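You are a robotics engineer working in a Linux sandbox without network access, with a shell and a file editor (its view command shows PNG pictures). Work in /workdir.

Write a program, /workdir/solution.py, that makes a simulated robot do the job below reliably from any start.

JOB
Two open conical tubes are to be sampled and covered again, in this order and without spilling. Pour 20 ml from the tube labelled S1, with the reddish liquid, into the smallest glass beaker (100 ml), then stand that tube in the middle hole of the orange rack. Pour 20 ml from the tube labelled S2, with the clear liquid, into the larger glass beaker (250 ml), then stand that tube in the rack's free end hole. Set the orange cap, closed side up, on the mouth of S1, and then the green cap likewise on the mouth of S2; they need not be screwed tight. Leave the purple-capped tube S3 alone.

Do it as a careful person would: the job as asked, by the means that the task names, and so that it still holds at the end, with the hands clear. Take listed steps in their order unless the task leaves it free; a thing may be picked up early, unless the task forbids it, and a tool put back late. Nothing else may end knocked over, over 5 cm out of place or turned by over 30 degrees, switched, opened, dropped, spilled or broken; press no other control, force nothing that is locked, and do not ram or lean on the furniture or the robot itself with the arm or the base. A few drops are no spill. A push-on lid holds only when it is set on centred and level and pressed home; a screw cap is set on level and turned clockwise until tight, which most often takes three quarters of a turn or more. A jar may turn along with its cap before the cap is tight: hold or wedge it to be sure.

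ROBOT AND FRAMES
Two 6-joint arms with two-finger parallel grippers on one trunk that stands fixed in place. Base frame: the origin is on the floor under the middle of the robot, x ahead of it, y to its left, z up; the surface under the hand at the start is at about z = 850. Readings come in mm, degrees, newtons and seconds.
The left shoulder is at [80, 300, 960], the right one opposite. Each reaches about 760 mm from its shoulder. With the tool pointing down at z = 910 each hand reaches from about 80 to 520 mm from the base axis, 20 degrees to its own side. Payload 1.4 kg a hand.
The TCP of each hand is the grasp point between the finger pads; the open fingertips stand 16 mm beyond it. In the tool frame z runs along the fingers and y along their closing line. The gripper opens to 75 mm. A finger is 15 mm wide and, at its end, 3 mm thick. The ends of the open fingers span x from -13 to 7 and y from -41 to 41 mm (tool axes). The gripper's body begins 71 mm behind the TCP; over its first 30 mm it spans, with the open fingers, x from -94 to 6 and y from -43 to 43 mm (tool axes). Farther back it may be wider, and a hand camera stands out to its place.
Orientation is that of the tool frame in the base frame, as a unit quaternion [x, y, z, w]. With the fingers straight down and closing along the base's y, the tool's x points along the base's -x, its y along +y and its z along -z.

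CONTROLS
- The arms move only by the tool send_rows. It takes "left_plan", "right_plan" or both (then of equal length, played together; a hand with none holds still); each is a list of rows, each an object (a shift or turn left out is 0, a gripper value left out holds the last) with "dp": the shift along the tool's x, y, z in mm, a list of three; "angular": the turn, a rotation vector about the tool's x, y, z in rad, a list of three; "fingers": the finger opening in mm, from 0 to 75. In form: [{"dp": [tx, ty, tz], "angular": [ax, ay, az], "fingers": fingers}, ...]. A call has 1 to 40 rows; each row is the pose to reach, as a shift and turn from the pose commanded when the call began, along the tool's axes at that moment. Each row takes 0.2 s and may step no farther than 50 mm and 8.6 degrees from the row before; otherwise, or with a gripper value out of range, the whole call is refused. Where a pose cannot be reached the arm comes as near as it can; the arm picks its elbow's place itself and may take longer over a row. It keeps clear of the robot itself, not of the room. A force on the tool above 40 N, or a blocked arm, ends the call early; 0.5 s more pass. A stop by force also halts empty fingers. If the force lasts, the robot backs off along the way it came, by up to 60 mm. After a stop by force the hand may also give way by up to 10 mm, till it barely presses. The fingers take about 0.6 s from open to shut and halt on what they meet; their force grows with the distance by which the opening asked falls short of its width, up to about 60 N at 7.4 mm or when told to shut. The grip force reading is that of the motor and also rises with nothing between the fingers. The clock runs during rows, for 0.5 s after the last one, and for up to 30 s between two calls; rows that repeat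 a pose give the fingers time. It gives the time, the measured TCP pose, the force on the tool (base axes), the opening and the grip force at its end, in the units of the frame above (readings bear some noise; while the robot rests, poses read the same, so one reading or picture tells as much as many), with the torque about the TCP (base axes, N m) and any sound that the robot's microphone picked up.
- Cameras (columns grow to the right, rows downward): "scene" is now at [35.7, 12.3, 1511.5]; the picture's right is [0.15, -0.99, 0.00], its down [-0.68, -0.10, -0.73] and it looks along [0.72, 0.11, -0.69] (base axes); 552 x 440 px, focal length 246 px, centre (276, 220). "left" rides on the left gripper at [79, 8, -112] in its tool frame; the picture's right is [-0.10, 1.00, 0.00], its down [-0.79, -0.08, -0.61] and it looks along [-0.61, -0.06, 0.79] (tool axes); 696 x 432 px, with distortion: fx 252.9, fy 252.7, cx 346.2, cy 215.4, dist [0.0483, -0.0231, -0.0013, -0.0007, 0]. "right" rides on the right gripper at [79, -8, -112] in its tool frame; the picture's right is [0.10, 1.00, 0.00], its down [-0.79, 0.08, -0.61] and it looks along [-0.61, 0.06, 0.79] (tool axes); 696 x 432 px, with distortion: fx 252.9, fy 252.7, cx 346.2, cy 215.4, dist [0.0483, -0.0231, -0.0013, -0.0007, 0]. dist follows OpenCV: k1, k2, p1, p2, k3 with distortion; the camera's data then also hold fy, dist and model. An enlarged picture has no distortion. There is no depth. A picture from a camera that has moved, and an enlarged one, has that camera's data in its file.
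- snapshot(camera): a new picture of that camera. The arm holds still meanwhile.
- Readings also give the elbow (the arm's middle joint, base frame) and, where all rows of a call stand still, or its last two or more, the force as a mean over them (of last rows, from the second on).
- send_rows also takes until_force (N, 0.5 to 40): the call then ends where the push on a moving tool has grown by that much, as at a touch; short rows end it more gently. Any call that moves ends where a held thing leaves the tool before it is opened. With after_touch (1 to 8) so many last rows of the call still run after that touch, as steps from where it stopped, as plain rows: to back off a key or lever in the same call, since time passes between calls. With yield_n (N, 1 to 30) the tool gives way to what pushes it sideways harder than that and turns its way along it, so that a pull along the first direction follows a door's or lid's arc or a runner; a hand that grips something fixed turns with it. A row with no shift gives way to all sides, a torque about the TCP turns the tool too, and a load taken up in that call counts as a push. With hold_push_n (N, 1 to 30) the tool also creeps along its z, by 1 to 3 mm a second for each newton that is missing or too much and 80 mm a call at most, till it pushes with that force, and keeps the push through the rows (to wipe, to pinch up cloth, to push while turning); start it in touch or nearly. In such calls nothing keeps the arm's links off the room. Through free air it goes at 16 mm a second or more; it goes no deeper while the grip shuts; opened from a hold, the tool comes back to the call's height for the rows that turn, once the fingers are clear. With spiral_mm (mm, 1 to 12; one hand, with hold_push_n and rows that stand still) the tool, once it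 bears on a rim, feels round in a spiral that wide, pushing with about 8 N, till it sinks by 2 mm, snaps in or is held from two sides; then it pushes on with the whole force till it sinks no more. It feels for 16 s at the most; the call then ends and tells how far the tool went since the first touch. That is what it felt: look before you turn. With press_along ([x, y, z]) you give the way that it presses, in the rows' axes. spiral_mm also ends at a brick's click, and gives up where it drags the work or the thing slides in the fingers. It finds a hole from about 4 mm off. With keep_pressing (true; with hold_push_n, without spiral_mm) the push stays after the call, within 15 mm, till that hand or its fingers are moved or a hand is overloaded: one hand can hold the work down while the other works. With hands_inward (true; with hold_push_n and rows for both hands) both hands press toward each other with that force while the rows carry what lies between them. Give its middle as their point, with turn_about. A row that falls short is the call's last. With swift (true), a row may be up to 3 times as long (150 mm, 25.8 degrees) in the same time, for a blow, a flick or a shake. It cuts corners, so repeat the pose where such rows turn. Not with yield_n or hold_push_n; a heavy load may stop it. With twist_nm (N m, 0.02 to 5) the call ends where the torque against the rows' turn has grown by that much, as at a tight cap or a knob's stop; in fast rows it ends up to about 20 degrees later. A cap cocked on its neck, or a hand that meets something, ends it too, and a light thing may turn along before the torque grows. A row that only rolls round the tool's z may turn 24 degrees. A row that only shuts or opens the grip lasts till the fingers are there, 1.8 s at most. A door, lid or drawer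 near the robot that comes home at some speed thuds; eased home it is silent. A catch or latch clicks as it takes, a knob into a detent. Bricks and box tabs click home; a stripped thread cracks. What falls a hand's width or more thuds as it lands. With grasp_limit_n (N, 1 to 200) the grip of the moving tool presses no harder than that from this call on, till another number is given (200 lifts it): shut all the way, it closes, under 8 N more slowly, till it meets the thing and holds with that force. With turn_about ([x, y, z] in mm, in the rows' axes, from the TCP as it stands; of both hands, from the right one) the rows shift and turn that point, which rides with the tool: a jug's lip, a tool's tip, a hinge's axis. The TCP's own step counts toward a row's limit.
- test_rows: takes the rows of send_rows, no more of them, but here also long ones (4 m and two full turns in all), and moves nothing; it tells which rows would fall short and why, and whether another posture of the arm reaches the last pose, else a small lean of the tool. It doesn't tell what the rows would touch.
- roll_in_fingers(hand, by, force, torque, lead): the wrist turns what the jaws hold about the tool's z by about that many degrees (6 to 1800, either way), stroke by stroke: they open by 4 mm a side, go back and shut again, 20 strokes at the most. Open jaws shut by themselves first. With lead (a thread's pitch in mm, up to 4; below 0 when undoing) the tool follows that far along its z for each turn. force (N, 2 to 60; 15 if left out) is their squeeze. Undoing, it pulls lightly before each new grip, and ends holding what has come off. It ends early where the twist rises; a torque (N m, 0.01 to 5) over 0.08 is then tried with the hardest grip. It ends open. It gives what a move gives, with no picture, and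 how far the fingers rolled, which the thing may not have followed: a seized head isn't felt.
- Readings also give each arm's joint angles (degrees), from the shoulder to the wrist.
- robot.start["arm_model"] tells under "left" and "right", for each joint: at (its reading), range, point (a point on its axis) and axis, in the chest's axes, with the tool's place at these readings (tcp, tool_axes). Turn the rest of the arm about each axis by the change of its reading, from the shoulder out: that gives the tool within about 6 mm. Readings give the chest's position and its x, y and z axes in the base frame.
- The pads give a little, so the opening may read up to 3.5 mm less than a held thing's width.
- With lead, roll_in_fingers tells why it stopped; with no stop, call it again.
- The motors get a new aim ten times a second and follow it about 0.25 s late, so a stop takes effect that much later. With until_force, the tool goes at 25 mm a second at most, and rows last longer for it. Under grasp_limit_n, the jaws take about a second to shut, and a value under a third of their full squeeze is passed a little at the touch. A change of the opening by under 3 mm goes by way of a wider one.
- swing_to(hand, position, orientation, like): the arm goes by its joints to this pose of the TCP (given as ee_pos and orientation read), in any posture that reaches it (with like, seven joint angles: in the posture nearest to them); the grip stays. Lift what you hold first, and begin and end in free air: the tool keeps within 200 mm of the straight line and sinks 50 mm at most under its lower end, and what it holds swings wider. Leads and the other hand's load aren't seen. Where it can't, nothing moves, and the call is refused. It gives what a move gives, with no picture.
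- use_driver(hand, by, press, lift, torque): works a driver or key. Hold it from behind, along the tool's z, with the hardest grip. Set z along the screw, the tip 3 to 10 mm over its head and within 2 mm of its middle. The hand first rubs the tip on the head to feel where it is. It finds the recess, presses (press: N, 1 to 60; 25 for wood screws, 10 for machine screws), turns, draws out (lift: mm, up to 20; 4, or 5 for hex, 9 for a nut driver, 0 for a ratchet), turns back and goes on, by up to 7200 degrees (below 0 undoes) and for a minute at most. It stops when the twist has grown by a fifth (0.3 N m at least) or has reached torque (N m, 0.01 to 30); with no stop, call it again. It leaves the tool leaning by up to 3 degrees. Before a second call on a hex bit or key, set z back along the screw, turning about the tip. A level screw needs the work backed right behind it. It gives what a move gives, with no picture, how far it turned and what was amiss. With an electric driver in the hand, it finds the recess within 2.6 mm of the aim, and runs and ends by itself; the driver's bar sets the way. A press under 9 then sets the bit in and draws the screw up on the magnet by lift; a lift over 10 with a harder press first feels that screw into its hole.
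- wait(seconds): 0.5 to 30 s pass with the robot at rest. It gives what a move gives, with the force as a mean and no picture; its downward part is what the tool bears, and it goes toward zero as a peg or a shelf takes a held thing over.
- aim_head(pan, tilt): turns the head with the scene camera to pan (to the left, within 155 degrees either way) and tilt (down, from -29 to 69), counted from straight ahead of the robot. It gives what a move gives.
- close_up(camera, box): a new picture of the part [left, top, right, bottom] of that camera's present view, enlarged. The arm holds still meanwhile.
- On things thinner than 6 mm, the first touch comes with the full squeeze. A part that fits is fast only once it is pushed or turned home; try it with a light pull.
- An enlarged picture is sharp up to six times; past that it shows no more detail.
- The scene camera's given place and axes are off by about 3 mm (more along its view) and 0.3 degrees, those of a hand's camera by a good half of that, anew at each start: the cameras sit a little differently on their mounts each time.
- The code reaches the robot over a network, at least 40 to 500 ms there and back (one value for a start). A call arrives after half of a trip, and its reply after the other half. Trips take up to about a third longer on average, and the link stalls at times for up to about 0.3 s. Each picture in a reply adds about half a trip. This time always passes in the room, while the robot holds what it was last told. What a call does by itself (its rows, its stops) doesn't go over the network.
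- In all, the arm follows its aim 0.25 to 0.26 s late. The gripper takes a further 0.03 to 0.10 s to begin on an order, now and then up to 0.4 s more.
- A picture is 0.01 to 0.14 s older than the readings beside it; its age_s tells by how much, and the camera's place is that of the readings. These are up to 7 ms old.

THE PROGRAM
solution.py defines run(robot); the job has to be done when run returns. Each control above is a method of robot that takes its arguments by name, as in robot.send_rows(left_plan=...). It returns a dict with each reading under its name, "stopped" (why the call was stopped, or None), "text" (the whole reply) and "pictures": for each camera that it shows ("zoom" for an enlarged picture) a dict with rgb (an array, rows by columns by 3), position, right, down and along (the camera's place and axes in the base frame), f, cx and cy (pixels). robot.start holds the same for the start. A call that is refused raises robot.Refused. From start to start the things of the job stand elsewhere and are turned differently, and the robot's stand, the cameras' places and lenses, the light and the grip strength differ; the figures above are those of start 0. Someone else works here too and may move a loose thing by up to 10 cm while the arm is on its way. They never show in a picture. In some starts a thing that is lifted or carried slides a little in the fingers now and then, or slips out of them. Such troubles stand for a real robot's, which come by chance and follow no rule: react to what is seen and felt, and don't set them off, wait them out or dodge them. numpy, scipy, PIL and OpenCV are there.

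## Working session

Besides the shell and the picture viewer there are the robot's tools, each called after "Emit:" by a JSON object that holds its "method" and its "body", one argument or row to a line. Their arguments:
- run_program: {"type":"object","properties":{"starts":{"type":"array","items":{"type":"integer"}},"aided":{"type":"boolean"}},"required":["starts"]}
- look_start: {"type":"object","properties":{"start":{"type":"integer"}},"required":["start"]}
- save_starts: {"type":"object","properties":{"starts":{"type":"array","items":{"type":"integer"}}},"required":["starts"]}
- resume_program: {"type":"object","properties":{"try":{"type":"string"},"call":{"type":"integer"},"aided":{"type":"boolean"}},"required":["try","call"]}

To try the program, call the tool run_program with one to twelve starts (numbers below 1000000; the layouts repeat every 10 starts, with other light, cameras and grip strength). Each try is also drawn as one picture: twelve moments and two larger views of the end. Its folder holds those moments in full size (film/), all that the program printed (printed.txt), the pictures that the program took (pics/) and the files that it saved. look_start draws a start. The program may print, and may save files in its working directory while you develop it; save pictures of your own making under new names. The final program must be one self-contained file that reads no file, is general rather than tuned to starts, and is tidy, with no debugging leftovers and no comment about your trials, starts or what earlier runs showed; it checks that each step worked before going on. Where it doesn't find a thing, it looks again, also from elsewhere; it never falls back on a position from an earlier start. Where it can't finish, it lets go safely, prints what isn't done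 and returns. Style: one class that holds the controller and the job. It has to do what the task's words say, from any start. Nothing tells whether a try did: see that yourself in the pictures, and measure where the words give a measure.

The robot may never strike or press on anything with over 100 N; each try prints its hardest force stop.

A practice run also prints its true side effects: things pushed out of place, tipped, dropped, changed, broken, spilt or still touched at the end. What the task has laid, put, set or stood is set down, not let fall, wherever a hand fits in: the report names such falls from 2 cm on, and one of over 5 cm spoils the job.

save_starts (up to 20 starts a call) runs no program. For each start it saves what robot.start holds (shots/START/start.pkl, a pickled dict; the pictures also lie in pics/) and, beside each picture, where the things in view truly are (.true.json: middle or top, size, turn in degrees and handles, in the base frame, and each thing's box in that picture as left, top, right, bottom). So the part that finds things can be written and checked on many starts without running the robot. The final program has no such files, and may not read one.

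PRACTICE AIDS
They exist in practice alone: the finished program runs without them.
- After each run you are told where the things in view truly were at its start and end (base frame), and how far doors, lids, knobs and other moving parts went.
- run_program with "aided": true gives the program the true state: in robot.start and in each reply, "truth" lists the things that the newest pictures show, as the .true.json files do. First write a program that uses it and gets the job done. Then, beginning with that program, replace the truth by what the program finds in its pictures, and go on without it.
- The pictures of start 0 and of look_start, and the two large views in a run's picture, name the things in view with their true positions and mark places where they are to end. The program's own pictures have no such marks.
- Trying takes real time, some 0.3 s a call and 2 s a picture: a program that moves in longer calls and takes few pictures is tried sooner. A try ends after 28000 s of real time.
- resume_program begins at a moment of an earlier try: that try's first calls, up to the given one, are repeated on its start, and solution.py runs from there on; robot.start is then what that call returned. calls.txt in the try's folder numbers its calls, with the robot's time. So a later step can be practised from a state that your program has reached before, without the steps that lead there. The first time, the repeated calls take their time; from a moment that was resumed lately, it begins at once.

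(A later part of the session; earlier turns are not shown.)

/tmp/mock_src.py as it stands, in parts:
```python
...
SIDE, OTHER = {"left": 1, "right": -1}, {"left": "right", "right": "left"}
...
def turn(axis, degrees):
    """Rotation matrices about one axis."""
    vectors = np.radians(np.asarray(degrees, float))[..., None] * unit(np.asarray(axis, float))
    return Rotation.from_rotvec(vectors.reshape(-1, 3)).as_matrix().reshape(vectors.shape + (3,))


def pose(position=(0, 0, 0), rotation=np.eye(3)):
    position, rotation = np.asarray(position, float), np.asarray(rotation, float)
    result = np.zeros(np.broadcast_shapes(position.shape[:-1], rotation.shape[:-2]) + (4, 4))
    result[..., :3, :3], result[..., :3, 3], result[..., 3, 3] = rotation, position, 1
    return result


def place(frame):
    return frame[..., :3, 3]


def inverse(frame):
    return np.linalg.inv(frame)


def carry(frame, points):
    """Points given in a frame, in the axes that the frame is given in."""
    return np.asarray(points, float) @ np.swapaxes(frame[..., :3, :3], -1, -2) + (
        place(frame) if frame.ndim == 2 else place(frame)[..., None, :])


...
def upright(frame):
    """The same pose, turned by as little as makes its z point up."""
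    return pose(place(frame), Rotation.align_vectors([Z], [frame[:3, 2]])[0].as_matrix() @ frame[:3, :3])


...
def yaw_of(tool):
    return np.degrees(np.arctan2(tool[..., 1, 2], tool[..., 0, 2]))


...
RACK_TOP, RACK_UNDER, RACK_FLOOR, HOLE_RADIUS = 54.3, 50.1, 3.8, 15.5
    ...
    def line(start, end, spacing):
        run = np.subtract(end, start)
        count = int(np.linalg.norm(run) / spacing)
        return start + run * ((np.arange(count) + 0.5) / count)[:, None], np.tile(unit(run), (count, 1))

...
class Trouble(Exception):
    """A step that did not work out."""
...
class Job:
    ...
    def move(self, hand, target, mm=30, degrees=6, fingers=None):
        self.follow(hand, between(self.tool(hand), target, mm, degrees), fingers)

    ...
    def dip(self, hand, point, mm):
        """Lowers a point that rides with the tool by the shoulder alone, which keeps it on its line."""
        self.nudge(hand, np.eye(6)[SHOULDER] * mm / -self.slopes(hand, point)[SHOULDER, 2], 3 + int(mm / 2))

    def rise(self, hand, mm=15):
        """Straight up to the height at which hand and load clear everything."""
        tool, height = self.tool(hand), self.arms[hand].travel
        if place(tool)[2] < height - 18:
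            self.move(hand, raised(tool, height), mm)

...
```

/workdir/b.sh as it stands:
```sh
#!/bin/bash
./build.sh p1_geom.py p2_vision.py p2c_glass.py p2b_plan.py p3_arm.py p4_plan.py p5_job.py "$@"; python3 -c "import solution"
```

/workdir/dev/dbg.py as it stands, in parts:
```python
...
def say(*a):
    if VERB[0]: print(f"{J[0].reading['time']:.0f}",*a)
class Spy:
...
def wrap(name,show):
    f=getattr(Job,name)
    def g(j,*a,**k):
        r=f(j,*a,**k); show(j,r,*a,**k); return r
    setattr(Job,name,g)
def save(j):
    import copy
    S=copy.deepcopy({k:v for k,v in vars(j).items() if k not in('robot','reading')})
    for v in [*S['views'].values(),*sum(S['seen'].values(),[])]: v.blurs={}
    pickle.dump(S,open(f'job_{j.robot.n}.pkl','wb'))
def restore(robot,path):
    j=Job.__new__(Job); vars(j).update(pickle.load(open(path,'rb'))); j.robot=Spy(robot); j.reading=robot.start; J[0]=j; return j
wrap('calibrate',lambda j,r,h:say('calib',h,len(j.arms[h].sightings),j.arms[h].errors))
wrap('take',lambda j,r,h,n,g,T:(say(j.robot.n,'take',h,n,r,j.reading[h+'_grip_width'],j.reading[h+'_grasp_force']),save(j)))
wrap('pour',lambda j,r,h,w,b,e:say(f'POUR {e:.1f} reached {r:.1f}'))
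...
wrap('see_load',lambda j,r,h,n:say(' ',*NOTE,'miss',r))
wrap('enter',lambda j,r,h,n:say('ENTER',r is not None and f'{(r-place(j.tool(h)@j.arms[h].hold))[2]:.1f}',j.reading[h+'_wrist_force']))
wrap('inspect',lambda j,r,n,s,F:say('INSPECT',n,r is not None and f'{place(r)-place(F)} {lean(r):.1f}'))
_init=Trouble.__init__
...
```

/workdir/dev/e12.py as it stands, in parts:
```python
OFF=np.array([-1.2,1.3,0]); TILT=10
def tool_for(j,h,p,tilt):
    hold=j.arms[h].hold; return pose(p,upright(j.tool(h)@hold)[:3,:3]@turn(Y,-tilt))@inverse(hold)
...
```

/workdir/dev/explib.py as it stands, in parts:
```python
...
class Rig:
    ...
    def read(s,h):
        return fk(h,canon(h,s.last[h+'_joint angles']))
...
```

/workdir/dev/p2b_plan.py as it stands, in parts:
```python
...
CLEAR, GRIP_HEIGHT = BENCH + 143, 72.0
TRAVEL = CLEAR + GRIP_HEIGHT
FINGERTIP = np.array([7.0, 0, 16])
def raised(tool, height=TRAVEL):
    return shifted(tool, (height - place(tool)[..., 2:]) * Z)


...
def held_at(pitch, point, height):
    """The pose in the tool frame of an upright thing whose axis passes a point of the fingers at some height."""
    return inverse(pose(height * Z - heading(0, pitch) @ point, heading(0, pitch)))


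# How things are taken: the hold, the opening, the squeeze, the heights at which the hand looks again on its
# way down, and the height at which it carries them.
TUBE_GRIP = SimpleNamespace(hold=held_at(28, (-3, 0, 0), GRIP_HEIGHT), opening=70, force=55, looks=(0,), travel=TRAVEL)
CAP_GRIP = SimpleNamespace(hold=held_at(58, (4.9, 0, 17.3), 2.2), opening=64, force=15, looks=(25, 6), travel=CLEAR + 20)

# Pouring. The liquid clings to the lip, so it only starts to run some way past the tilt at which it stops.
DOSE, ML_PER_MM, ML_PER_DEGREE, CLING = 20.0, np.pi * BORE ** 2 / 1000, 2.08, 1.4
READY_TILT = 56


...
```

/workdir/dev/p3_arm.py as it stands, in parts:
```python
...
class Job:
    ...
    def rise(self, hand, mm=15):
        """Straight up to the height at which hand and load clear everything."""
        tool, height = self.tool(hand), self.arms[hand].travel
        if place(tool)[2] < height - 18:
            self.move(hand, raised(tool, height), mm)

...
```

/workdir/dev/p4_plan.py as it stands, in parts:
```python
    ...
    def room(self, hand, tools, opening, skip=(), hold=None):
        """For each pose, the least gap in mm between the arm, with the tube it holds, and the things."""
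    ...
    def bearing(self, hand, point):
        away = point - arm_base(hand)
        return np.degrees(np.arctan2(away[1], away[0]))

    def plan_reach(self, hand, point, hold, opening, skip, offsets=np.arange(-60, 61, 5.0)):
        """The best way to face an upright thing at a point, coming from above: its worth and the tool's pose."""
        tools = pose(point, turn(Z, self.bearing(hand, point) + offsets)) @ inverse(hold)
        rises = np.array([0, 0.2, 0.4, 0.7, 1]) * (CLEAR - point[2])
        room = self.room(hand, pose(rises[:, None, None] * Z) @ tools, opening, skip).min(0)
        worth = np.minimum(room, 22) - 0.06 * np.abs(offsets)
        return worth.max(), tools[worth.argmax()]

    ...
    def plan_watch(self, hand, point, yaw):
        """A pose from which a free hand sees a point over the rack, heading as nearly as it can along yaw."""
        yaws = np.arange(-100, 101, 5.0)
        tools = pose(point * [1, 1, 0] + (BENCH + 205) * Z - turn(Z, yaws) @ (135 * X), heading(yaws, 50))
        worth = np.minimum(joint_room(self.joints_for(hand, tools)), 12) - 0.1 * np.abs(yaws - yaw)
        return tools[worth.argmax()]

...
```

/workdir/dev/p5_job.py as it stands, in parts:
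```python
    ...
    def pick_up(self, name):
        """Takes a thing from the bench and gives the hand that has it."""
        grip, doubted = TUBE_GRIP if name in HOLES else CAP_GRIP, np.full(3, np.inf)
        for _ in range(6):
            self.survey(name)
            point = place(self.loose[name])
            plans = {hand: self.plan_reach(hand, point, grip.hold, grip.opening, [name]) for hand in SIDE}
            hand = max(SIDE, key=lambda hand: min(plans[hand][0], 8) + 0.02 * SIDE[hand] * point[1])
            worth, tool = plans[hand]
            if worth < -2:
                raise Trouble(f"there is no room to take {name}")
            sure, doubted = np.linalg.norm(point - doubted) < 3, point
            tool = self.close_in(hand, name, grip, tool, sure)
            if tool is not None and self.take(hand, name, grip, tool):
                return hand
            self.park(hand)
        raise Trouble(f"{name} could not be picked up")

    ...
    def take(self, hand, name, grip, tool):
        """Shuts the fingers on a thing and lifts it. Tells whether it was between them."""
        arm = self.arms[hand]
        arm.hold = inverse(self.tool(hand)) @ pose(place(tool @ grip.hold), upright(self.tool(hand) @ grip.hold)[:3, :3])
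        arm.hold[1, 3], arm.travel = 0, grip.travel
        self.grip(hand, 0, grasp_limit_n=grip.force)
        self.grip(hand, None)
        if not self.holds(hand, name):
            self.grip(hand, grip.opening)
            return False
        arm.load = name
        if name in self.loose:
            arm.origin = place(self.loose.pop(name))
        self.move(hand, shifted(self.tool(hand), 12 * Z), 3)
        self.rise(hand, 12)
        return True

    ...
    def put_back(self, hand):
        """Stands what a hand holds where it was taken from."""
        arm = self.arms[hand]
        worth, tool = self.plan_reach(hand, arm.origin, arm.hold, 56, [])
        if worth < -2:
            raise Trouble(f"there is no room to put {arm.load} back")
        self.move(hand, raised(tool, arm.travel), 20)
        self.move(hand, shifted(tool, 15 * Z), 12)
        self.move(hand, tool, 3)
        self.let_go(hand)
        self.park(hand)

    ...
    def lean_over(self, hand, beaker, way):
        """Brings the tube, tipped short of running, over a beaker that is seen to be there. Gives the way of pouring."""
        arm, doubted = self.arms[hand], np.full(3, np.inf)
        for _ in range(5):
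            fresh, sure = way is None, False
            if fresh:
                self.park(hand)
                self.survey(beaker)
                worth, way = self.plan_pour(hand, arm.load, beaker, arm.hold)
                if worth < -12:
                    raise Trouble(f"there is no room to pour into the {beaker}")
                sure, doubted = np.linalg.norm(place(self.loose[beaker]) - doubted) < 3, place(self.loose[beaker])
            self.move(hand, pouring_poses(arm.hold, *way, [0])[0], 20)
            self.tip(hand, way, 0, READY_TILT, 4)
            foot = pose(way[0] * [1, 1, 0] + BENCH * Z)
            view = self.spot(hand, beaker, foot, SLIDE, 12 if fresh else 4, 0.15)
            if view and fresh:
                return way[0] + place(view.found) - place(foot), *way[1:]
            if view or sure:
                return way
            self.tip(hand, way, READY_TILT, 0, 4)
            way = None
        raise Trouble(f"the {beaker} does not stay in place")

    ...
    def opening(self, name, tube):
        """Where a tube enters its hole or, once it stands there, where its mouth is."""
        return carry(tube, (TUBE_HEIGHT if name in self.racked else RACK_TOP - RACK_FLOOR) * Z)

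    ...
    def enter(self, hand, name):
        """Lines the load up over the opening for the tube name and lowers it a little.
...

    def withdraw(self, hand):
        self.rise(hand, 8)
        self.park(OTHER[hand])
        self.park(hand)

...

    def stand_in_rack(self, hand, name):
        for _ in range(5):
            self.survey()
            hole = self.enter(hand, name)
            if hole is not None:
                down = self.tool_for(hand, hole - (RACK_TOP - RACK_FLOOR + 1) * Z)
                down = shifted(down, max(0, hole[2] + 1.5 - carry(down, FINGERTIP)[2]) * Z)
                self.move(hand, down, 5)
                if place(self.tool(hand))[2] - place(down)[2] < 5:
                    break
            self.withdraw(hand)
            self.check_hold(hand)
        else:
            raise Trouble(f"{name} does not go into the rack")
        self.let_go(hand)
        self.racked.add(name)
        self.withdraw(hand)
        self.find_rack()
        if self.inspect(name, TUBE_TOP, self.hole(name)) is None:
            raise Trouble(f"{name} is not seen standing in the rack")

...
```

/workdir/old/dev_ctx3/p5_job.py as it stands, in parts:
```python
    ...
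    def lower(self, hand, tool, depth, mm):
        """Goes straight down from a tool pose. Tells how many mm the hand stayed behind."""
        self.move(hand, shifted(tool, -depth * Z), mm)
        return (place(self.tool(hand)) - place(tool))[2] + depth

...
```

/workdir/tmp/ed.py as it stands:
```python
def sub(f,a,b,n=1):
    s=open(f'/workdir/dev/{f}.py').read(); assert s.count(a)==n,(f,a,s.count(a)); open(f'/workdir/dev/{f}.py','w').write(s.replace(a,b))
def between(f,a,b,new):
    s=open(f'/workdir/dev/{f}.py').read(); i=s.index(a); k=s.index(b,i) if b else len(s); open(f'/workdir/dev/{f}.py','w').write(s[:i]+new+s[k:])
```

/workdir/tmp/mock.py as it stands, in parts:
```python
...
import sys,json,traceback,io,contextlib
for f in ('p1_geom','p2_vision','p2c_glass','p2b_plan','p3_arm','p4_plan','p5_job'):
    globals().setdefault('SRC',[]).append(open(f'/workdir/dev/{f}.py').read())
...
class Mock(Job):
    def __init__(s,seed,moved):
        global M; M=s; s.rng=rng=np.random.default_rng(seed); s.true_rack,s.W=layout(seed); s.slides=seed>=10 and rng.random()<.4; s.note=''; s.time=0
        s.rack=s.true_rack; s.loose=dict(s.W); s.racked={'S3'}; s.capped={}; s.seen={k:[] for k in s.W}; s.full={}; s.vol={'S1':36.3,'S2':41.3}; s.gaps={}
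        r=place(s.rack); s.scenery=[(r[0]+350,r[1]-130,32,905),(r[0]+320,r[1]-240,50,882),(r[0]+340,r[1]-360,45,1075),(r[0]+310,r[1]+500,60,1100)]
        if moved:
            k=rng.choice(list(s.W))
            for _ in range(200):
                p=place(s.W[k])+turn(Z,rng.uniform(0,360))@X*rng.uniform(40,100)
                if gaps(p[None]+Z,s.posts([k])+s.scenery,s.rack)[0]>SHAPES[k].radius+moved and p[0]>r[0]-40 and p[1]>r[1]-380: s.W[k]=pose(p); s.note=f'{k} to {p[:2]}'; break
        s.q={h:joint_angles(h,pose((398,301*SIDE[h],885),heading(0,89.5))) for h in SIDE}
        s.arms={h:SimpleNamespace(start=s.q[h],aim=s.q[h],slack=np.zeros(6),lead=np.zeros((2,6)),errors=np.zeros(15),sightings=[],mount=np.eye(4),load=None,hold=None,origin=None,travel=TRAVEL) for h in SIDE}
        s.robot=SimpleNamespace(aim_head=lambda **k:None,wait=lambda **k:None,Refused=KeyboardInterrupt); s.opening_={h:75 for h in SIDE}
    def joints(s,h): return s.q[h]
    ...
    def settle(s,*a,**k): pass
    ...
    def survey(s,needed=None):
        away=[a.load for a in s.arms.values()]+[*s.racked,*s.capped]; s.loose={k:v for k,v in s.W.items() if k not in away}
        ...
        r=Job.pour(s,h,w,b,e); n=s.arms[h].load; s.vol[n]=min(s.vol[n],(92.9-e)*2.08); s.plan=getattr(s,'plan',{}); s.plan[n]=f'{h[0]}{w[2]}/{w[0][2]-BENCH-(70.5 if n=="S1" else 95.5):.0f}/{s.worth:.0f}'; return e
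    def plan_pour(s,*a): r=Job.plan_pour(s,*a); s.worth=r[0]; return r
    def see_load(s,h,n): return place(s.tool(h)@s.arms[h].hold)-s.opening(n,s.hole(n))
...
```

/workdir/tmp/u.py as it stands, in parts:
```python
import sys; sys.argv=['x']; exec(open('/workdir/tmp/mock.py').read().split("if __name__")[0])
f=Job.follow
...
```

```bash
cd /workdir && python3 - <<'E'
exec(open('tmp/ed.py').read())
between('p2b_plan','# How things are taken','# Pouring. The liquid','''# How things are taken: the hold, the opening, the squeeze, the heights at which the hand looks again on its
# way down, and the height at which it carries them. entry is their pose over the opening that they are set in or on:
# a cap fits closely, so it comes with its near edge low, which hooks the tube and draws it into line.
TUBE_GRIP = SimpleNamespace(hold=held_at(28, (-3, 0, 0), GRIP_HEIGHT), opening=70, force=55, looks=(0,),
                            travel=TRAVEL, entry=pose(4 * Z))
CAP_GRIP = SimpleNamespace(hold=held_at(58, (4.9, 0, 17.3), 2.2), opening=64, force=15, looks=(25, 6),
                           travel=CLEAR + 20, entry=pose((-1.6, 0, 7), turn(Y, -10)))

''')
sub('p3_arm','''origin=None,
                               travel=TRAVEL)''','''origin=None,
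                               grip=TUBE_GRIP)''')
sub('p3_arm','self.arms[hand].travel','self.arms[hand].grip.travel')
sub('p5_job','arm.hold[1, 3], arm.travel = 0, grip.travel','arm.hold[1, 3], arm.grip = 0, grip')
sub('p5_job','raised(tool, arm.travel)','raised(tool, arm.grip.travel)',2)
between('p5_job','    def tool_for','    def withdraw','''    def tool_for(self, hand, point, entry=np.eye(4)):
        """The tool's pose, facing as it does now, that has its load upright on a point, or so much off that."""
        hold = self.arms[hand].hold
        return pose(point, upright(self.tool(hand) @ hold)[:3, :3]) @ entry @ inverse(hold)

    def line_up(self, hand, name, depth):
        """Brings the load over the opening for the tube name, facing so that there is room to go some depth lower.

        Gives the opening's place, or None if something is not where it should be.
        """
        arm, other = self.arms[hand], OTHER[hand]
        goal, entry = self.opening(name, self.hole(name)), arm.grip.entry
        worth, tool = self.plan_reach(hand, goal - depth * Z, arm.hold, 56, [name], entry, -SIDE[hand] * np.arange(-20, 41, 5.0))
        if worth < -2:
            raise Trouble(f"there is no room to set {arm.load} down")
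        self.move(hand, raised(tool, arm.grip.travel), 20)
        self.move(other, self.plan_watch(other, goal, yaw_of(tool) + 90 * SIDE[hand]), fingers=75)
        for look, height in enumerate((16, 0, 0, 0, 0)):
            tool = self.tool_for(hand, goal + height * Z, entry)
            if look < 2:
                self.move(hand, tool, 8)
            if look > 0:
                self.settle(hand, tool, place(arm.hold), 0.55)
            miss = self.see_load(hand, name)
            if miss is None:
                return None
            goal = place(self.tool(hand) @ arm.hold) - miss
            off = place(self.tool_for(hand, goal, entry) @ arm.hold) - goal - miss
            if look > 0 and np.linalg.norm(off[:2]) < 0.6 + 0.15 * look:
                break
        return goal

    def height_over(self, hand, point):
        return place(self.tool(hand) @ self.arms[hand].hold)[2] - point[2]

    def lower_tube(self, hand, name):
        """Lowers a tube into its hole, to the floor or as far as the fingertips allow. Tells whether it went in."""
        arm = self.arms[hand]

        def depth():
            return min(RACK_TOP - RACK_FLOOR + 1, carry(inverse(arm.hold), FINGERTIP)[2] - 1.5)

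        hole = self.line_up(hand, name, depth() - 3)
        if hole is None:
            return False
        self.dip(hand, place(arm.hold), self.height_over(hand, hole) + 8)
        if self.height_over(hand, hole) > -2.5:
            return False
        self.move(hand, self.tool_for(hand, hole - depth() * Z), 5)
        return self.height_over(hand, hole) < 5 - depth()

    def lower_cap(self, hand, name):
        """Hooks a cap over a tube's rim and levels it. Tells whether it is seen to have gone on."""
        for _ in range(4):
            mouth = self.line_up(hand, name, 3)
            if mouth is None:
                return False
            self.dip(hand, place(self.arms[hand].hold), self.height_over(hand, mouth) + 2)
            self.move(hand, self.tool_for(hand, mouth - 5 * Z), 1, 1.5)
            miss = self.see_load(hand, name)
            if self.height_over(hand, mouth) < -1 if miss is None else miss[2] < -0.7:
                return True
            self.rise(hand, 5)
        return False

''')
between('p5_job','    def stand_in_rack','            self.withdraw(hand)\n            self.check_hold','''    def stand_in_rack(self, hand, name):
        for _ in range(5):
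            self.survey()
            if self.lower_tube(hand, name):
                break
''')
sub('p5_job','''        for _ in range(6):
            if self.enter(hand, name) is None:
''','''        for _ in range(5):
            if not self.lower_cap(hand, name):
''')
between('p4_plan','    def plan_reach','    def plan_pour','''    def plan_reach(self, hand, point, hold, opening, skip, entry=np.eye(4), offsets=np.arange(-60, 61, 5.0)):
        """The best way to face an upright thing at a point, coming from above: its worth and the tool's pose."""
        rises = pose(np.array([0, 0.2, 0.4, 0.7, 1])[:, None] * (CLEAR - point[2]) * Z, entry[:3, :3])
        tools = pose(point, turn(Z, self.bearing(hand, point) + offsets)) @ np.array([[np.eye(4)], *rises[:, None]]) @ inverse(hold)
        worth = np.minimum(self.room(hand, tools, opening, skip).min(0), 22) - 0.06 * np.abs(offsets)
        return worth.max(), tools[1, worth.argmax()]

''')
s=open('dev/dbg.py').read()
i=s.index("wrap('enter'"); k=s.index("wrap('inspect'")
s=s[:i]+"wrap('lower_tube',lambda j,r,h,n:say('LOWER',r,f'{j.height_over(h,place(j.hole(n))):.1f}',j.reading[h+'_wrist_force']))\nwrap('lower_cap',lambda j,r,h,n:say('CAP',r))\n"+s[k:]
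s=s.replace("j.robot=Spy(robot); j.reading=robot.start; J[0]=j; return j","j.robot=Spy(robot); j.reading=robot.start; J[0]=j\n    for a in j.arms.values(): a.grip=CAP_GRIP if a.load and 'cap' in a.load else TUBE_GRIP\n    return j")
s=s.replace("S=copy.deepcopy({k:v for k,v in vars(j).items() if k not in('robot','reading')})","S=copy.deepcopy({k:v for k,v in vars(j).items() if k not in('robot','reading')}); S['n']=j.robot.n")
open('dev/dbg.py','w').write(s)
s=open('tmp/mock.py').read().replace('travel=TRAVEL','grip=TUBE_GRIP'); open('tmp/mock.py','w').write(s)
E
grep -n "def grip\|\.grip" dev/p*.py | head -30; (python3 tmp/mock.py 0 60 0 q &  python3 tmp/mock.py 100 160 25 q; wait) 2>&1 | cut -c1-260
```

```text
dev/p3_arm.py:185:        tool, height = self.tool(hand), self.arms[hand].grip.travel
dev/p3_arm.py:193:    def grip(self, hand, opening, **options):
dev/p5_job.py:52:        arm.hold[1, 3], arm.grip = 0, grip
dev/p5_job.py:53:        self.grip(hand, 0, grasp_limit_n=grip.force)
dev/p5_job.py:54:        self.grip(hand, None)
dev/p5_job.py:56:            self.grip(hand, grip.opening)
dev/p5_job.py:67:        self.grip(hand, 56)
dev/p5_job.py:76:        self.move(hand, raised(tool, arm.grip.travel), 20)
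dev/p5_job.py:234:        goal, entry = self.opening(name, self.hole(name)), arm.grip.entry
dev/p5_job.py:238:        self.move(hand, raised(tool, arm.grip.travel), 20)
106 small beaker to [679.6 -68.7] ('Stopped: there is no room to pour into the small beaker. ', ['dispense:1134', 'lean_over:1092']) {}
115 S2 to [689.1 151.2] ('Stopped: there is no room to take S2. ', ['pick_up:975']) r-56/38/15 {}
116 large beaker to [751.6 159.2] ('Stopped: there is no room to pour into the large beaker. ', ['dispense:1134', 'lean_over:1092']) r-64/38/15 {}
129 S2 to [711.  100.1] ('Stopped: there is no room to take S2. ', ['pick_up:975']) r56/38/15 {}
147 small beaker to [ 598.  -164.2] ('Stopped: there is no room to pour into the large beaker. ', ['dispense:1134', 'lean_over:1092']) r-48/38/15 {}
152 small beaker to [686.9 -92.9] ok r72/28/1 l-56/38/15 {'things': '4 dispense/pour/pour/tip', 'scenery': '-10 dispense/lean_over/tip'}
153 large beaker to [598.5   8.6] ok r64/28/10 l-56/38/15 {'things': '6 dispense/pour/pour/tip'}
bad 5
0  ok r56/28/13 l-56/38/15 {'things': '6 dispense/pour/pour/tip'}
17  ok r-56/38/15 l-72/28/2 {'things': '2 dispense/pour/pour/tip'}
50  ok r-56/28/14 l56/38/15 {'things': '6 dispense/pour/pour/tip'}
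bad 0
```

```bash
cd /workdir && sed -i 's/self\.grip(/self.set_fingers(/; s/def grip(self/def set_fingers(self/' dev/p3_arm.py dev/p5_job.py && ./b.sh dbg.py && cp -r dev old/dev_025
```

```text
(no output)
```

Emit:
{"method": "run_program", "body": {
  "starts": [51,42,43,44],
  "aided": true
}}

```text
start 51: the program ran to its end; ended at 697 s after 407 calls; force stops 0; side effects: none; picture: runs/025_start51/film.png
truly, at the start (base frame, mm): sample tube middle [504.0, -146.0, 906.0], turned -13.0 degrees; beaker middle [588.0, -86.0, 886.0], turned -41.0 degrees; tube rack hole 3 top [430.0, 0.0, 854.0], turned -90.0 degrees; sample tube middle [623.0, 158.0, 906.0], turned 54.0 degrees; beaker middle [555.0, 37.0, 898.0], turned 23.0 degrees; tube rack hole 1 top [430.0, 84.0, 854.0], turned -90.0 degrees; tube cap middle [460.0, 180.0, 856.0], turned -90.0 degrees; tube cap middle [480.0, 250.0, 856.0], turned -90.0 degrees; sample tube middle [430.0, -84.0, 910.0], turned -90.0 degrees; tube cap middle [430.0, -84.0, 964.0], turned -90.0 degrees; tube rack middle [430.0, 0.0, 877.0], turned -90.0 degrees; tip drawer middle [575.0, 500.0, 716.0], slid to 0.0 (shut 0.0, open 380.0); sponge middle [750.0, -240.0, 866.0]; lab cleaner bottle trigger middle [743.0, -345.0, 1030.0], turned to -0.0 degrees (shut 0.0, open 20.0); lab cleaner bottle middle [770.0, -360.0, 962.0], turned -30.0 degrees; pipette stand middle [740.0, 500.0, 959.0], turned -90.0 degrees
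truly, at the end (base frame, mm): sample tube middle [433.0, 0.0, 910.0], turned -65.0 degrees; beaker middle [588.0, -86.0, 886.0], turned -41.0 degrees; tube rack hole 3 top [434.0, -1.0, 854.0], turned -91.0 degrees; sample tube middle [438.0, 83.0, 910.0], turned 45.0 degrees; beaker middle [555.0, 37.0, 898.0], turned 23.0 degrees; tube rack hole 1 top [436.0, 83.0, 854.0], turned -91.0 degrees; tube cap middle [433.0, 0.0, 968.0], turned -66.0 degrees; tube cap middle [438.0, 83.0, 968.0], turned -114.0 degrees; tube cap middle [432.0, -85.0, 964.0], turned -91.0 degrees; sample tube middle [432.0, -85.0, 910.0], turned -91.0 degrees; tube rack middle [434.0, -1.0, 877.0], turned -91.0 degrees; lab cleaner bottle trigger middle [743.0, -345.0, 1030.0], turned to -0.0 degrees (shut 0.0, open 20.0); pipette plunger middle [740.0, 500.0, 1096.0], slid to -0.0 (shut 0.0, open 14.0); hand pipette middle [740.0, 500.0, 985.0], turned -90.0 degrees; tip drawer middle [575.0, 500.0, 716.0], slid to 0.0 (shut 0.0, open 380.0); lab cleaner bottle middle [770.0, -360.0, 962.0], turned -30.0 degrees
truly, parts that move: tip drawer slides from 0 (shut) to 380 (open) mm: 0 at the start, 0 to 0 on the way, 0 at the end; lab cleaner bottle trigger turns from 0 (shut) to 20 (open) degrees: -0 at the start, -0 to -0 on the way, -0 at the end; dial turns from 0 (shut) to 355 (open) degrees: 0 at the start, 0 to 0 on the way, 0 at the end; pipette plunger slides from 0 (shut) to 14 (open) mm: -0 at the start, -0 to -0 on the way, -0 at the end; vortex switch turns from 0 (shut) to 24 (open) degrees: -0 at the start, -0 to -0 on the way, -0 at the end; vortex speed dial turns from 0 (shut) to 120 (open) degrees: 0 at the start, 0 to 0 on the way, 0 at the end; heater switch turns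 from 0 (shut) to 24 (open) degrees: -0 at the start, -0 to -0 on the way, -0 at the end; tube drawer slides from 0 (shut) to 380 (open) mm: 0 at the start, 0 to 0 on the way, 0 at the end
re in the large beaker.
430   228 S2 0.66 d [-1.7 -0.2  4.2 -2.3  1.8] lean 3.1 miss [-0.6  1.4 23.4]
440   237 S2 0.69 d [ 0.8  0.1  0.6 -0.  -0.3] lean 0.0 miss [1.  0.1 4.8]
443   242 S2 0.67 d [-0.4 -0.6 -0.  -0.5  0.3] lean 1.1 miss [-1.3 -0.5  3.9]
447   247 S2 0.68 d [-0.3  0.2 -0.   0.2  0.2] lean 0.6 miss [0.1 0.7 4.5]
452 LOWER False 51.7 [-4.0, 2.4, 1.7]
470 255 HOLD 0.78 [ 2.5  0.   3.3 -2.5] swing 0.78
483   268 S2 0.68 d [ 0.4  0.  -0.2  0.  -1.4] lean 1.0 miss [ 1.   0.7 17.2]
490   275 S2 0.67 d [ 0.5  0.1 -0.   0.1 -0.3] lean 0.8 miss [ 1.1 -0.1  4.6]
493   280 S2 0.68 d [-0.3  0.   0.   0.1  0.1] lean 0.7 miss [-0.7 -0.1  3.5]
501 LOWER True 0.9 [-0.1, 0.8, 3.0]
531 293 inspect l top 0.95 d [ 1.6  0.  -6.3  0.  -1.6] err [ 2.3 -2.1 -6.1] 0
531 INSPECT S2 [ 1.6  0.  -6.3] 1.6
539 305 spot l orange cap 0.82 d [-1.1 -2.9 -2.3] err [-0.9 -2.2 -2.5] 0
545 308 spot l orange cap 0.82 d [0.5 0.2 0.5] err [-0.6 -2.6 -2. ] 0
547 310 spot l orange cap 0.80 d [ 0.1 -0.1  0.1] err [-0.6 -2.7 -1.9] 0
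561 316 take left orange cap True 34.4 13.8
569   321 orange 0.66 d [ 0.   0.   0.8 -0.1  0.7] lean 9.2 top 0.91 [-0.5  0.1] miss [-1.5  0.1 24.4]
573   326 orange 0.70 d [-0.7 -0.1 -3.3 -0.5  2.2] lean 8.0 top 0.89 [-0.5  0.2] miss [-0.5  1.8  3.8]
578   332 orange 0.70 d [-0.3  0.   0.  -0.1 -0.3] lean 8.8 top 0.89 [-0.4  0.4] miss [-1.   0.7  5.7]
585   338 orange 0.65 d [ 0.3 -0.  -0.3  0.   2.3] lean 1.7 top 0.80 [-1.  -0.1] miss [-0.  -0.2 -3.1]
585 CAP True
598 345 find_rack (142, 0.69) [ 1.4 -0.9 -0.  -0.  -0.  -0.1]
614 349 inspect l orange cap 0.86 d [-3.1  1.6  0.5  0.2 -0.2] err [-0.1 -1.5  1.1] 0
614 INSPECT S1 [-3.1  1.6  0.5] 0.3
622 361 spot l green cap 0.74 d [-4.   1.5 -3.2] err [-1.4 -0.4 -3.5] 0
627 364 spot l green cap 0.77 d [ 0.5 -3.   0.8] err [-1.3 -3.4 -2.7] 0
629 366 spot l green cap 0.73 d [ 0.3 -0.4  0.5] err [-1.1 -3.8 -2.2] 0
642 372 take left green cap True 34.0 13.7
651   377 green  0.52 d [-3.4 -0.4  0.4 -1.7  1.2] lean 9.5 top 0.82 [-1.2 -0.3] miss [-1.9  3.  24.4]
660   386 green  0.53 d [-0.5  0.2  0.3  0.5  0.2] lean 10.2 top 0.83 [-0.9  0.3] miss [-1.1  0.6  6.7]
667   392 green  0.54 d [ 0.2  0.  -0.3  0.7  1.4] lean 0.8 top 0.77 [-0.7 -0.4] miss [-1.5 -0.1 -2.9]
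667 CAP True
680 399 find_rack (146, 0.7) [ 2.   0.1 -0.  -0.   0.  -1. ]
697 403 inspect l green cap 0.72 d [-0.7  0.6  0.5 -0.2 -0.1] err [ 0.3 -1.5  1.1] 0
697 INSPECT S2 [-0.7  0.6  0.5] 0.2
Both tubes are sampled, in the rack and covered.
697 calls 407

start 42: the program ran to its end; ended at 649 s after 398 calls; force stops 0; side effects: none; picture: runs/025_start42/film.png
truly, at the start (base frame, mm): sample tube middle [599.0, -274.0, 906.0], turned -150.0 degrees; beaker middle [618.0, -115.0, 886.0], turned 157.0 degrees; sample tube middle [463.0, 99.0, 906.0], turned 27.0 degrees; beaker middle [489.0, 10.0, 898.0], turned -69.0 degrees; tube rack hole 1 top [380.0, 34.0, 854.0], turned -90.0 degrees; tube cap middle [410.0, 130.0, 856.0], turned -90.0 degrees; tube cap middle [430.0, 200.0, 856.0], turned -90.0 degrees; sample tube middle [380.0, -134.0, 910.0], turned -90.0 degrees; tube cap middle [380.0, -134.0, 964.0], turned -90.0 degrees; tube rack middle [380.0, -50.0, 877.0], turned -90.0 degrees; tip drawer middle [525.0, 450.0, 716.0], slid to 0.0 (shut 0.0, open 380.0); sponge middle [700.0, -290.0, 866.0]; pipette stand middle [690.0, 450.0, 959.0], turned -90.0 degrees; lab cleaner bottle trigger middle [693.0, -395.0, 1030.0], turned to -0.0 degrees (shut 0.0, open 20.0); hand pipette middle [690.0, 450.0, 985.0], turned -90.0 degrees; lab cleaner bottle middle [720.0, -410.0, 962.0], turned -30.0 degrees
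truly, at the end (base frame, mm): sample tube middle [385.0, -58.0, 910.0], turned -137.0 degrees; beaker middle [618.0, -115.0, 886.0], turned 157.0 degrees; tube rack hole 3 top [386.0, -59.0, 854.0], turned -92.0 degrees; sample tube middle [389.0, 23.0, 911.0], turned 29.0 degrees; beaker middle [489.0, 10.0, 898.0], turned -69.0 degrees; tube rack hole 1 top [388.0, 25.0, 854.0], turned -92.0 degrees; tube cap middle [385.0, -58.0, 968.0], turned -77.0 degrees; tube cap middle [389.0, 24.0, 969.0], turned -114.0 degrees; tube cap middle [383.0, -143.0, 964.0], turned -92.0 degrees; sample tube middle [383.0, -143.0, 910.0], turned -92.0 degrees; tube rack middle [386.0, -59.0, 877.0], turned -92.0 degrees; lab cleaner bottle trigger middle [693.0, -395.0, 1030.0], turned to -0.0 degrees (shut 0.0, open 20.0); pipette plunger middle [690.0, 450.0, 1096.0], slid to -0.0 (shut 0.0, open 14.0); hand pipette middle [690.0, 450.0, 985.0], turned -90.0 degrees; pipette stand middle [690.0, 450.0, 959.0], turned -90.0 degrees; tip drawer middle [525.0, 450.0, 716.0], slid to 0.0 (shut 0.0, open 380.0)
truly, parts that move: tip drawer slides from 0 (shut) to 380 (open) mm: 0 at the start, 0 to 0 on the way, 0 at the end; lab cleaner bottle trigger turns from 0 (shut) to 20 (open) degrees: -0 at the start, -0 to -0 on the way, -0 at the end; dial turns from 0 (shut) to 355 (open) degrees: 0 at the start, 0 to 0 on the way, 0 at the end; pipette plunger slides from 0 (shut) to 14 (open) mm: -0 at the start, -0 to -0 on the way, -0 at the end; balance switch turns from 0 (shut) to 24 (open) degrees: -0 at the start, -0 to -0 on the way, -0 at the end; heater dial turns from 0 (shut) to 140 (open) degrees: 0 at the start, 0 to 0 on the way, 0 at the end; heater switch turns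 from 0 (shut) to 24 (open) degrees: -0 at the start, -0 to -0 on the way, -0 at the end; vortex speed dial turns from 0 (shut) to 120 (open) degrees: 0 at the start, 0 to 0 on the way, 0 at the end
 INSPECT S2 [ 1.8 -0.7 -8.3] 1.0
435 240 spot l orange cap 0.83 d [-3.1 -3.7 -2.7] err [-8.7 -1.8 -2.9] 0
440 243 spot l orange cap 0.83 d [ 0.1 -2.   0.6] err [-10.4  -2.9  -2.3] 0
442 245 spot l orange cap 0.82 d [ 0.5 -0.7  0.5] err [-10.8  -3.6  -1.8] 0
455 250 take left orange cap True 34.1 15.2
462   255 orange 0.67 d [-0.5 -1.   1.9 -0.3  0.5] lean 9.3 top 0.90 [-1.7  0.4] miss [-0.9  0.4 22.5]
467   261 orange 0.68 d [ 0.   0.1  0.1 -1.  -0. ] lean 10.4 top 0.86 [-1.8  0.2] miss [-0.2  1.   7.9]
479   273 orange 0.69 d [-0.  -0.   0.  -0.1  0.1] lean 10.4 top 0.86 [-1.7 -0. ] miss [-1.1  1.   6.7]
487   279 orange 0.70 d [-0.2  0.   0.   0.6  0. ] lean 1.8 top 0.84 [ 0.8 -1.9] miss [-0.2  0.7  0.9]
496   287 orange 0.65 d [-0.3 -0.1  0.1  0.9 -0. ] lean 10.2 top 0.91 [-1.9  0.6] miss [ 2.1  2.5 23.2]
501   293 orange 0.69 d [-0.1  0.1  0.1 -0.7  0.1] lean 10.0 top 0.87 [-2.2  0.5] miss [-0.7  0.6  6.5]
508   299 orange 0.70 d [-0.1 -0.1 -0.1  0.8  0.6] lean 1.2 top 0.81 [-1.4  1.2] miss [-0.3 -0.3 -3.4]
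508 CAP True
538 310 inspect l orange cap 0.88 d [-1.7  1.2  0.3  0.  -0.2] err [-5.3 -2.3  0.9] 0
538 INSPECT S1 [-1.7  1.2  0.3] 0.2
546 322 spot l green cap 0.74 d [-5.2  1.4 -3.4] err [-8.6 -0.1 -3.6] 0
551 325 spot l green cap 0.76 d [-1.6 -3.1  1.3] err [-11.   -2.7  -2.3] 0
552 327 spot l green cap 0.74 d [ 0.3 -1.1  0.1] err [-11.   -3.8  -2.3] 0
565 332 take left green cap True 34.0 11.3
573   337 green  0.56 d [-1.2 -0.9  1.9 -0.1  0.6] lean 9.6 top 0.89 [0.5 0.3] miss [-1.8  0.2 26.6]
581   345 green  0.56 d [ 0.   0.   0.  -0.5 -0.1] lean 10.2 top 0.86 [0.6 0.3] miss [-0.2  1.4  7.1]
586   351 green  0.56 d [ 0.   0.1  0.   0.1 -0.1] lean 10.4 top 0.86 [0.6 0.4] miss [-0.7  0.9  7.2]
593   357 green  0.56 d [-0.4 -0.   0.2  0.5  0.4] lean 1.1 top 0.83 [ 1.2 -1.3] miss [0.6 0.1 1.7]
602   365 green  0.57 d [ 0.5  0.  -0.2 -0.5 -0. ] lean 10.2 top 0.89 [0.3 0.2] miss [-0.6  1.1 23.8]
609   372 green  0.56 d [-0.3  0.   0.1  0.1 -0.1] lean 10.1 top 0.87 [0.6 0.4] miss [-0.7  1.7  5.7]
612   377 green  0.56 d [ 0.1  0.   0.   0.  -0. ] lean 10.2 top 0.86 [0.5 0.4] miss [-1.5  1.4  7.2]
620   383 green  0.57 d [-0.4 -0.   0.1  0.5  1. ] lean 0.6 top 0.76 [-0.4 -1.6] miss [-0.7  1.  -3.4]
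620 CAP True
633 390 find_rack (132, 0.68) [ 1.8 -0.1 -0.   0.  -0.  -0.9]
649 394 inspect l green cap 0.71 d [-0.6 -0.9  0.2 -0.3  0.1] err [-4.8 -2.6 -0.2] 0
649 INSPECT S2 [-0.6 -0.9  0.2] 0.3
Both tubes are sampled, in the rack and covered.
649 calls 398

start 43: the program ran to its end; ended at 141 s after 78 calls; force stops 0; side effects: none; picture: runs/025_start43/film.png
truly, at the start (base frame, mm): sample tube middle [509.0, -277.0, 906.0], turned 148.0 degrees; beaker middle [666.0, -135.0, 886.0], turned 155.0 degrees; tube rack hole 3 top [430.0, -50.0, 854.0], turned -90.0 degrees; sample tube middle [594.0, 124.0, 906.0], turned 96.0 degrees; beaker middle [563.0, 28.0, 898.0], turned 140.0 degrees; tube rack hole 1 top [430.0, 34.0, 854.0], turned -90.0 degrees; tube cap middle [460.0, 130.0, 856.0], turned -90.0 degrees; tube cap middle [480.0, 200.0, 856.0], turned -90.0 degrees; sample tube middle [430.0, -134.0, 910.0], turned -90.0 degrees; tube cap middle [430.0, -134.0, 964.0], turned -90.0 degrees; tube rack middle [430.0, -50.0, 877.0], turned -90.0 degrees; tip drawer middle [575.0, 450.0, 716.0], slid to 0.0 (shut 0.0, open 380.0); pipette stand middle [740.0, 450.0, 959.0], turned -90.0 degrees; hand pipette middle [740.0, 450.0, 985.0], turned -90.0 degrees; tube drawer middle [571.0, 450.0, 539.0], slid to 0.0 (shut 0.0, open 380.0); pipette plunger middle [740.0, 450.0, 1096.0], slid to -0.0 (shut 0.0, open 14.0)
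truly, at the end (base frame, mm): sample tube middle [510.0, -276.0, 906.0], turned 147.0 degrees; beaker middle [666.0, -135.0, 886.0], turned 155.0 degrees; tube rack hole 3 top [430.0, -50.0, 854.0], turned -90.0 degrees; sample tube middle [594.0, 124.0, 906.0], turned 96.0 degrees; beaker middle [563.0, 28.0, 898.0], turned 140.0 degrees; tube rack hole 1 top [430.0, 34.0, 854.0], turned -90.0 degrees; tube cap middle [460.0, 130.0, 856.0], turned -90.0 degrees; tube cap middle [480.0, 200.0, 856.0], turned -90.0 degrees; tube cap middle [430.0, -134.0, 964.0], turned -90.0 degrees; sample tube middle [430.0, -134.0, 910.0], turned -90.0 degrees; tube rack middle [430.0, -50.0, 877.0], turned -90.0 degrees; lab cleaner bottle trigger middle [743.0, -395.0, 1030.0], turned to -0.0 degrees (shut 0.0, open 20.0); pipette plunger middle [740.0, 450.0, 1096.0], slid to -0.0 (shut 0.0, open 14.0); hand pipette middle [740.0, 450.0, 985.0], turned -90.0 degrees; tip drawer middle [575.0, 450.0, 716.0], slid to 0.0 (shut 0.0, open 380.0); pipette stand middle [740.0, 450.0, 959.0], turned -90.0 degrees
truly, parts that move: tip drawer slides from 0 (shut) to 380 (open) mm: 0 at the start, 0 to 0 on the way, 0 at the end; tube drawer slides from 0 (shut) to 380 (open) mm: 0 at the start, 0 to 0 on the way, 0 at the end; pipette plunger slides from 0 (shut) to 14 (open) mm: -0 at the start, -0 to -0 on the way, -0 at the end; lab cleaner bottle trigger turns from 0 (shut) to 20 (open) degrees: -0 at the start, -0 to -0 on the way, -0 at the end; dial turns from 0 (shut) to 355 (open) degrees: 0 at the start, 0 to 0 on the way, 0 at the end
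40 calib left 6 [  0.8  -0.2   0.2  -1.9  -0.1   0.3 -12.1  -9.4   1.6   2.5   1.2  -1.1  -0.5   0.   -0. ]
67 calib right 6 [-0.2 -0.6  0.2  0.8  1.9 -1.4  3.   3.2 -2.  -0.3  0.1 -0.3 -0.5  0.  -0. ]
82 48 spot r S1 0.72 d [-3.5 -1.8 -0.1] err [-2.7 -6.5  0.4] 0
89 51 spot r S1 0.66 d [ 4.6  1.4 -2.3] err [ 1.9 -4.9 -1.9] 0
103 58 take right S1 True 26.2 53.0
103 LEVEL [40, 48] 66.2 0.31 66.5 65.9
112 60 HOLD 0.82 [ 0.6  0.1  0.1 -6.1] swing 0.79
115 pour plan -106 [ 666.6 -140.3  940.5] 15 -48
115 TROUBLE there is no room to pour into the small beaker
Stopped: there is no room to pour into the small beaker. Not done: pour 20 ml from S1 into the small beaker; stand S1 in the middle hole; pour 20 ml from S2 into the large beaker; stand S2 in the free end hole; set the orange cap on S1; set the green cap on S2.
140 calls 78

start 44: the program ran to its end; ended at 735 s after 413 calls; force stops 0; side effects: none; picture: runs/025_start44/film.png
truly, at the start (base frame, mm): sample tube middle [563.0, -251.0, 906.0], turned -30.0 degrees; beaker middle [461.0, -235.0, 886.0], turned 64.0 degrees; tube rack hole 3 top [380.0, -50.0, 854.0], turned -90.0 degrees; sample tube middle [496.0, 83.0, 906.0], turned -119.0 degrees; beaker middle [542.0, -28.0, 898.0], turned -7.0 degrees; tube rack hole 1 top [380.0, 34.0, 854.0], turned -90.0 degrees; tube cap middle [410.0, 130.0, 856.0], turned -90.0 degrees; tube cap middle [430.0, 200.0, 856.0], turned -90.0 degrees; sample tube middle [380.0, -134.0, 910.0], turned -90.0 degrees; tube cap middle [380.0, -134.0, 964.0], turned -90.0 degrees; tube rack middle [380.0, -50.0, 877.0], turned -90.0 degrees; tip drawer middle [525.0, 450.0, 716.0], slid to 0.0 (shut 0.0, open 380.0); pipette stand middle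 [690.0, 450.0, 959.0], turned -90.0 degrees; hand pipette middle [690.0, 450.0, 985.0], turned -90.0 degrees; pipette plunger middle [690.0, 450.0, 1096.0], slid to -0.0 (shut 0.0, open 14.0); sponge middle [700.0, -290.0, 866.0]
truly, at the end (base frame, mm): sample tube middle [385.0, -50.0, 910.0], turned -25.0 degrees; beaker middle [461.0, -235.0, 886.0], turned 64.0 degrees; tube rack hole 3 top [384.0, -51.0, 854.0], turned -91.0 degrees; sample tube middle [387.0, 32.0, 910.0], turned -132.0 degrees; beaker middle [542.0, -28.0, 898.0], turned -7.0 degrees; tube rack hole 1 top [386.0, 33.0, 854.0], turned -91.0 degrees; tube cap middle [385.0, -50.0, 968.0], turned -68.0 degrees; tube cap middle [387.0, 32.0, 968.0], turned -115.0 degrees; tube cap middle [382.0, -135.0, 964.0], turned -91.0 degrees; sample tube middle [382.0, -135.0, 910.0], turned -91.0 degrees; tube rack middle [384.0, -51.0, 877.0], turned -91.0 degrees; lab cleaner bottle trigger middle [693.0, -395.0, 1030.0], turned to -0.0 degrees (shut 0.0, open 20.0); pipette plunger middle [690.0, 450.0, 1096.0], slid to -0.0 (shut 0.0, open 14.0); hand pipette middle [690.0, 450.0, 985.0], turned -90.0 degrees; sponge middle [700.0, -290.0, 866.0]; pipette stand middle [690.0, 450.0, 959.0], turned -90.0 degrees
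truly, parts that move: tip drawer slides from 0 (shut) to 380 (open) mm: 0 at the start, 0 to 0 on the way, 0 at the end; pipette plunger slides from 0 (shut) to 14 (open) mm: -0 at the start, -0 to -0 on the way, -0 at the end; lab cleaner bottle trigger turns from 0 (shut) to 20 (open) degrees: -0 at the start, -0 to -0 on the way, -0 at the end; dial turns from 0 (shut) to 355 (open) degrees: 0 at the start, 0 to 0 on the way, 0 at the end; heater switch turns from 0 (shut) to 24 (open) degrees: -0 at the start, -0 to -0 on the way, -0 at the end; vortex speed dial turns from 0 (shut) to 120 (open) degrees: 0 at the start, 0 to 0 on the way, 0 at the end; vortex switch turns from 0 (shut) to 24 (open) degrees: -0 at the start, -0 to -0 on the way, -0 at the end
.7 -0.4  0. ] swing 0.80
458 LEVEL [230, 232] 34.0 0.78 34.1 34.0
22.7 ml of S2 are in the large beaker.
472   243 S2 0.69 d [ 1.3 -0.2 -0.1  0.2 -1.1] lean 0.8 miss [ 6.7  2.1 18.9]
484   254 S2 0.73 d [ 0.3  0.4 -0.   0.2 -0.2] lean 0.3 miss [ 0.9 -0.4  4.6]
488   259 S2 0.71 d [-0.2 -0.1 -0.  -0.1 -0.1] lean 0.1 miss [-0.2  0.5  3.3]
497 LOWER True 0.5 [0.4, -0.6, 3.1]
527 272 inspect l top 0.97 d [ 0.3  0.3 -9.3  0.4 -0.3] err [ 0.9 -0.5 -9. ] 0
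527 INSPECT S2 [ 0.3  0.3 -9.3] 0.5
537 284 spot l orange cap 0.82 d [-1.1 -3.4 -1.9] err [-1.2 -0.6 -2.1] 0
542 287 spot l orange cap 0.83 d [ 0.1 -1.3  1.4] err [-2.4 -1.1 -0.7] 0
544 289 spot l orange cap 0.81 d [ 0.1 -0.5  0.4] err [-2.9 -1.3 -0.4] 0
557 294 take left orange cap True 34.4 14.0
565   299 orange 0.66 d [ 1.5 -0.9  1.6 -0.7  0.2] lean 9.6 top 0.96 [-0.4  0.6] miss [ 0.1 -1.1 24.4]
571   305 orange 0.68 d [-0.1 -0.   0.2 -0.7  0. ] lean 10.2 top 0.95 [-0.8  0.3] miss [-0.7  1.6  7.1]
579   311 orange 0.67 d [ 0.1  0.  -0.1  0.3  0.1] lean 0.8 top 0.84 [-0.9  0.5] miss [-0.9 -0.1 -3.3]
579 CAP True
593 318 find_rack (139, 0.72) [ 1.5  0.6  0.  -0.   0.  -0.1]
610 322 inspect l orange cap 0.87 d [-1.   1.1  0.4 -0.1 -0.6] err [-0.8 -0.7  1. ] 0
610 INSPECT S1 [-1.   1.1  0.4] 0.6
619 334 spot l green cap 0.74 d [-3.3 -1.6 -2.4] err [-0.6 -0.9 -2.6] 0
624 337 spot l green cap 0.77 d [-0.8 -2.   1.6] err [-1.9 -2.7 -1.1] 0
626 339 spot l green cap 0.75 d [0.2 0.3 0.1] err [-1.7 -2.4 -1. ] 0
639 344 take left green cap True 34.0 12.7
647   349 green  0.55 d [-0.7 -0.9  1.2  0.4  0.5] lean 9.6 top 0.92 [-1.5 -1.4] miss [ 2.8  1.6 24.4]
660   360 green  0.57 d [-0.8  0.   0.5  0.2  0.2] lean 10.1 top 0.88 [-0.9 -1. ] miss [-1.5  0.2  7.6]
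666   367 green  0.59 d [ 0.3 -0.  -0.1 -0.4 -0.1] lean 10.0 top 0.87 [-1.1 -1. ] miss [-1.4  0.7  7. ]
674   373 green  0.57 d [-0.2  0.  -0.   0.5  0.1] lean 1.6 top 0.88 [ 0.5 -1.6] miss [ 1.7 -1.8  2. ]
684   381 green  0.58 d [ 0.5 -0.1 -0.2 -0.4 -0. ] lean 10.1 top 0.91 [-1.  -1.4] miss [ 0.5  2.1 23.3]
697   392 green  0.56 d [-0.6  0.   0.2  0.2  0.1] lean 10.1 top 0.87 [-0.5 -0.6] miss [-1.3  1.4  6.5]
704   398 green  0.58 d [-0.2  0.1 -0.  -0.2  1.5] lean 0.6 top 0.82 [-0.4 -1.2] miss [-0.5  0.1 -3.5]
704 CAP True
718 405 find_rack (133, 0.69) [ 1.3 -1.   0.  -0.   0.  -0.7]
735 409 inspect l green cap 0.72 d [-1.  -1.2  0.3 -0.1 -0.1] err [-0.1 -1.   0.9] 0
735 INSPECT S2 [-1.  -1.2  0.3] 0.1
Both tubes are sampled, in the rack and covered.
735 calls 413
```

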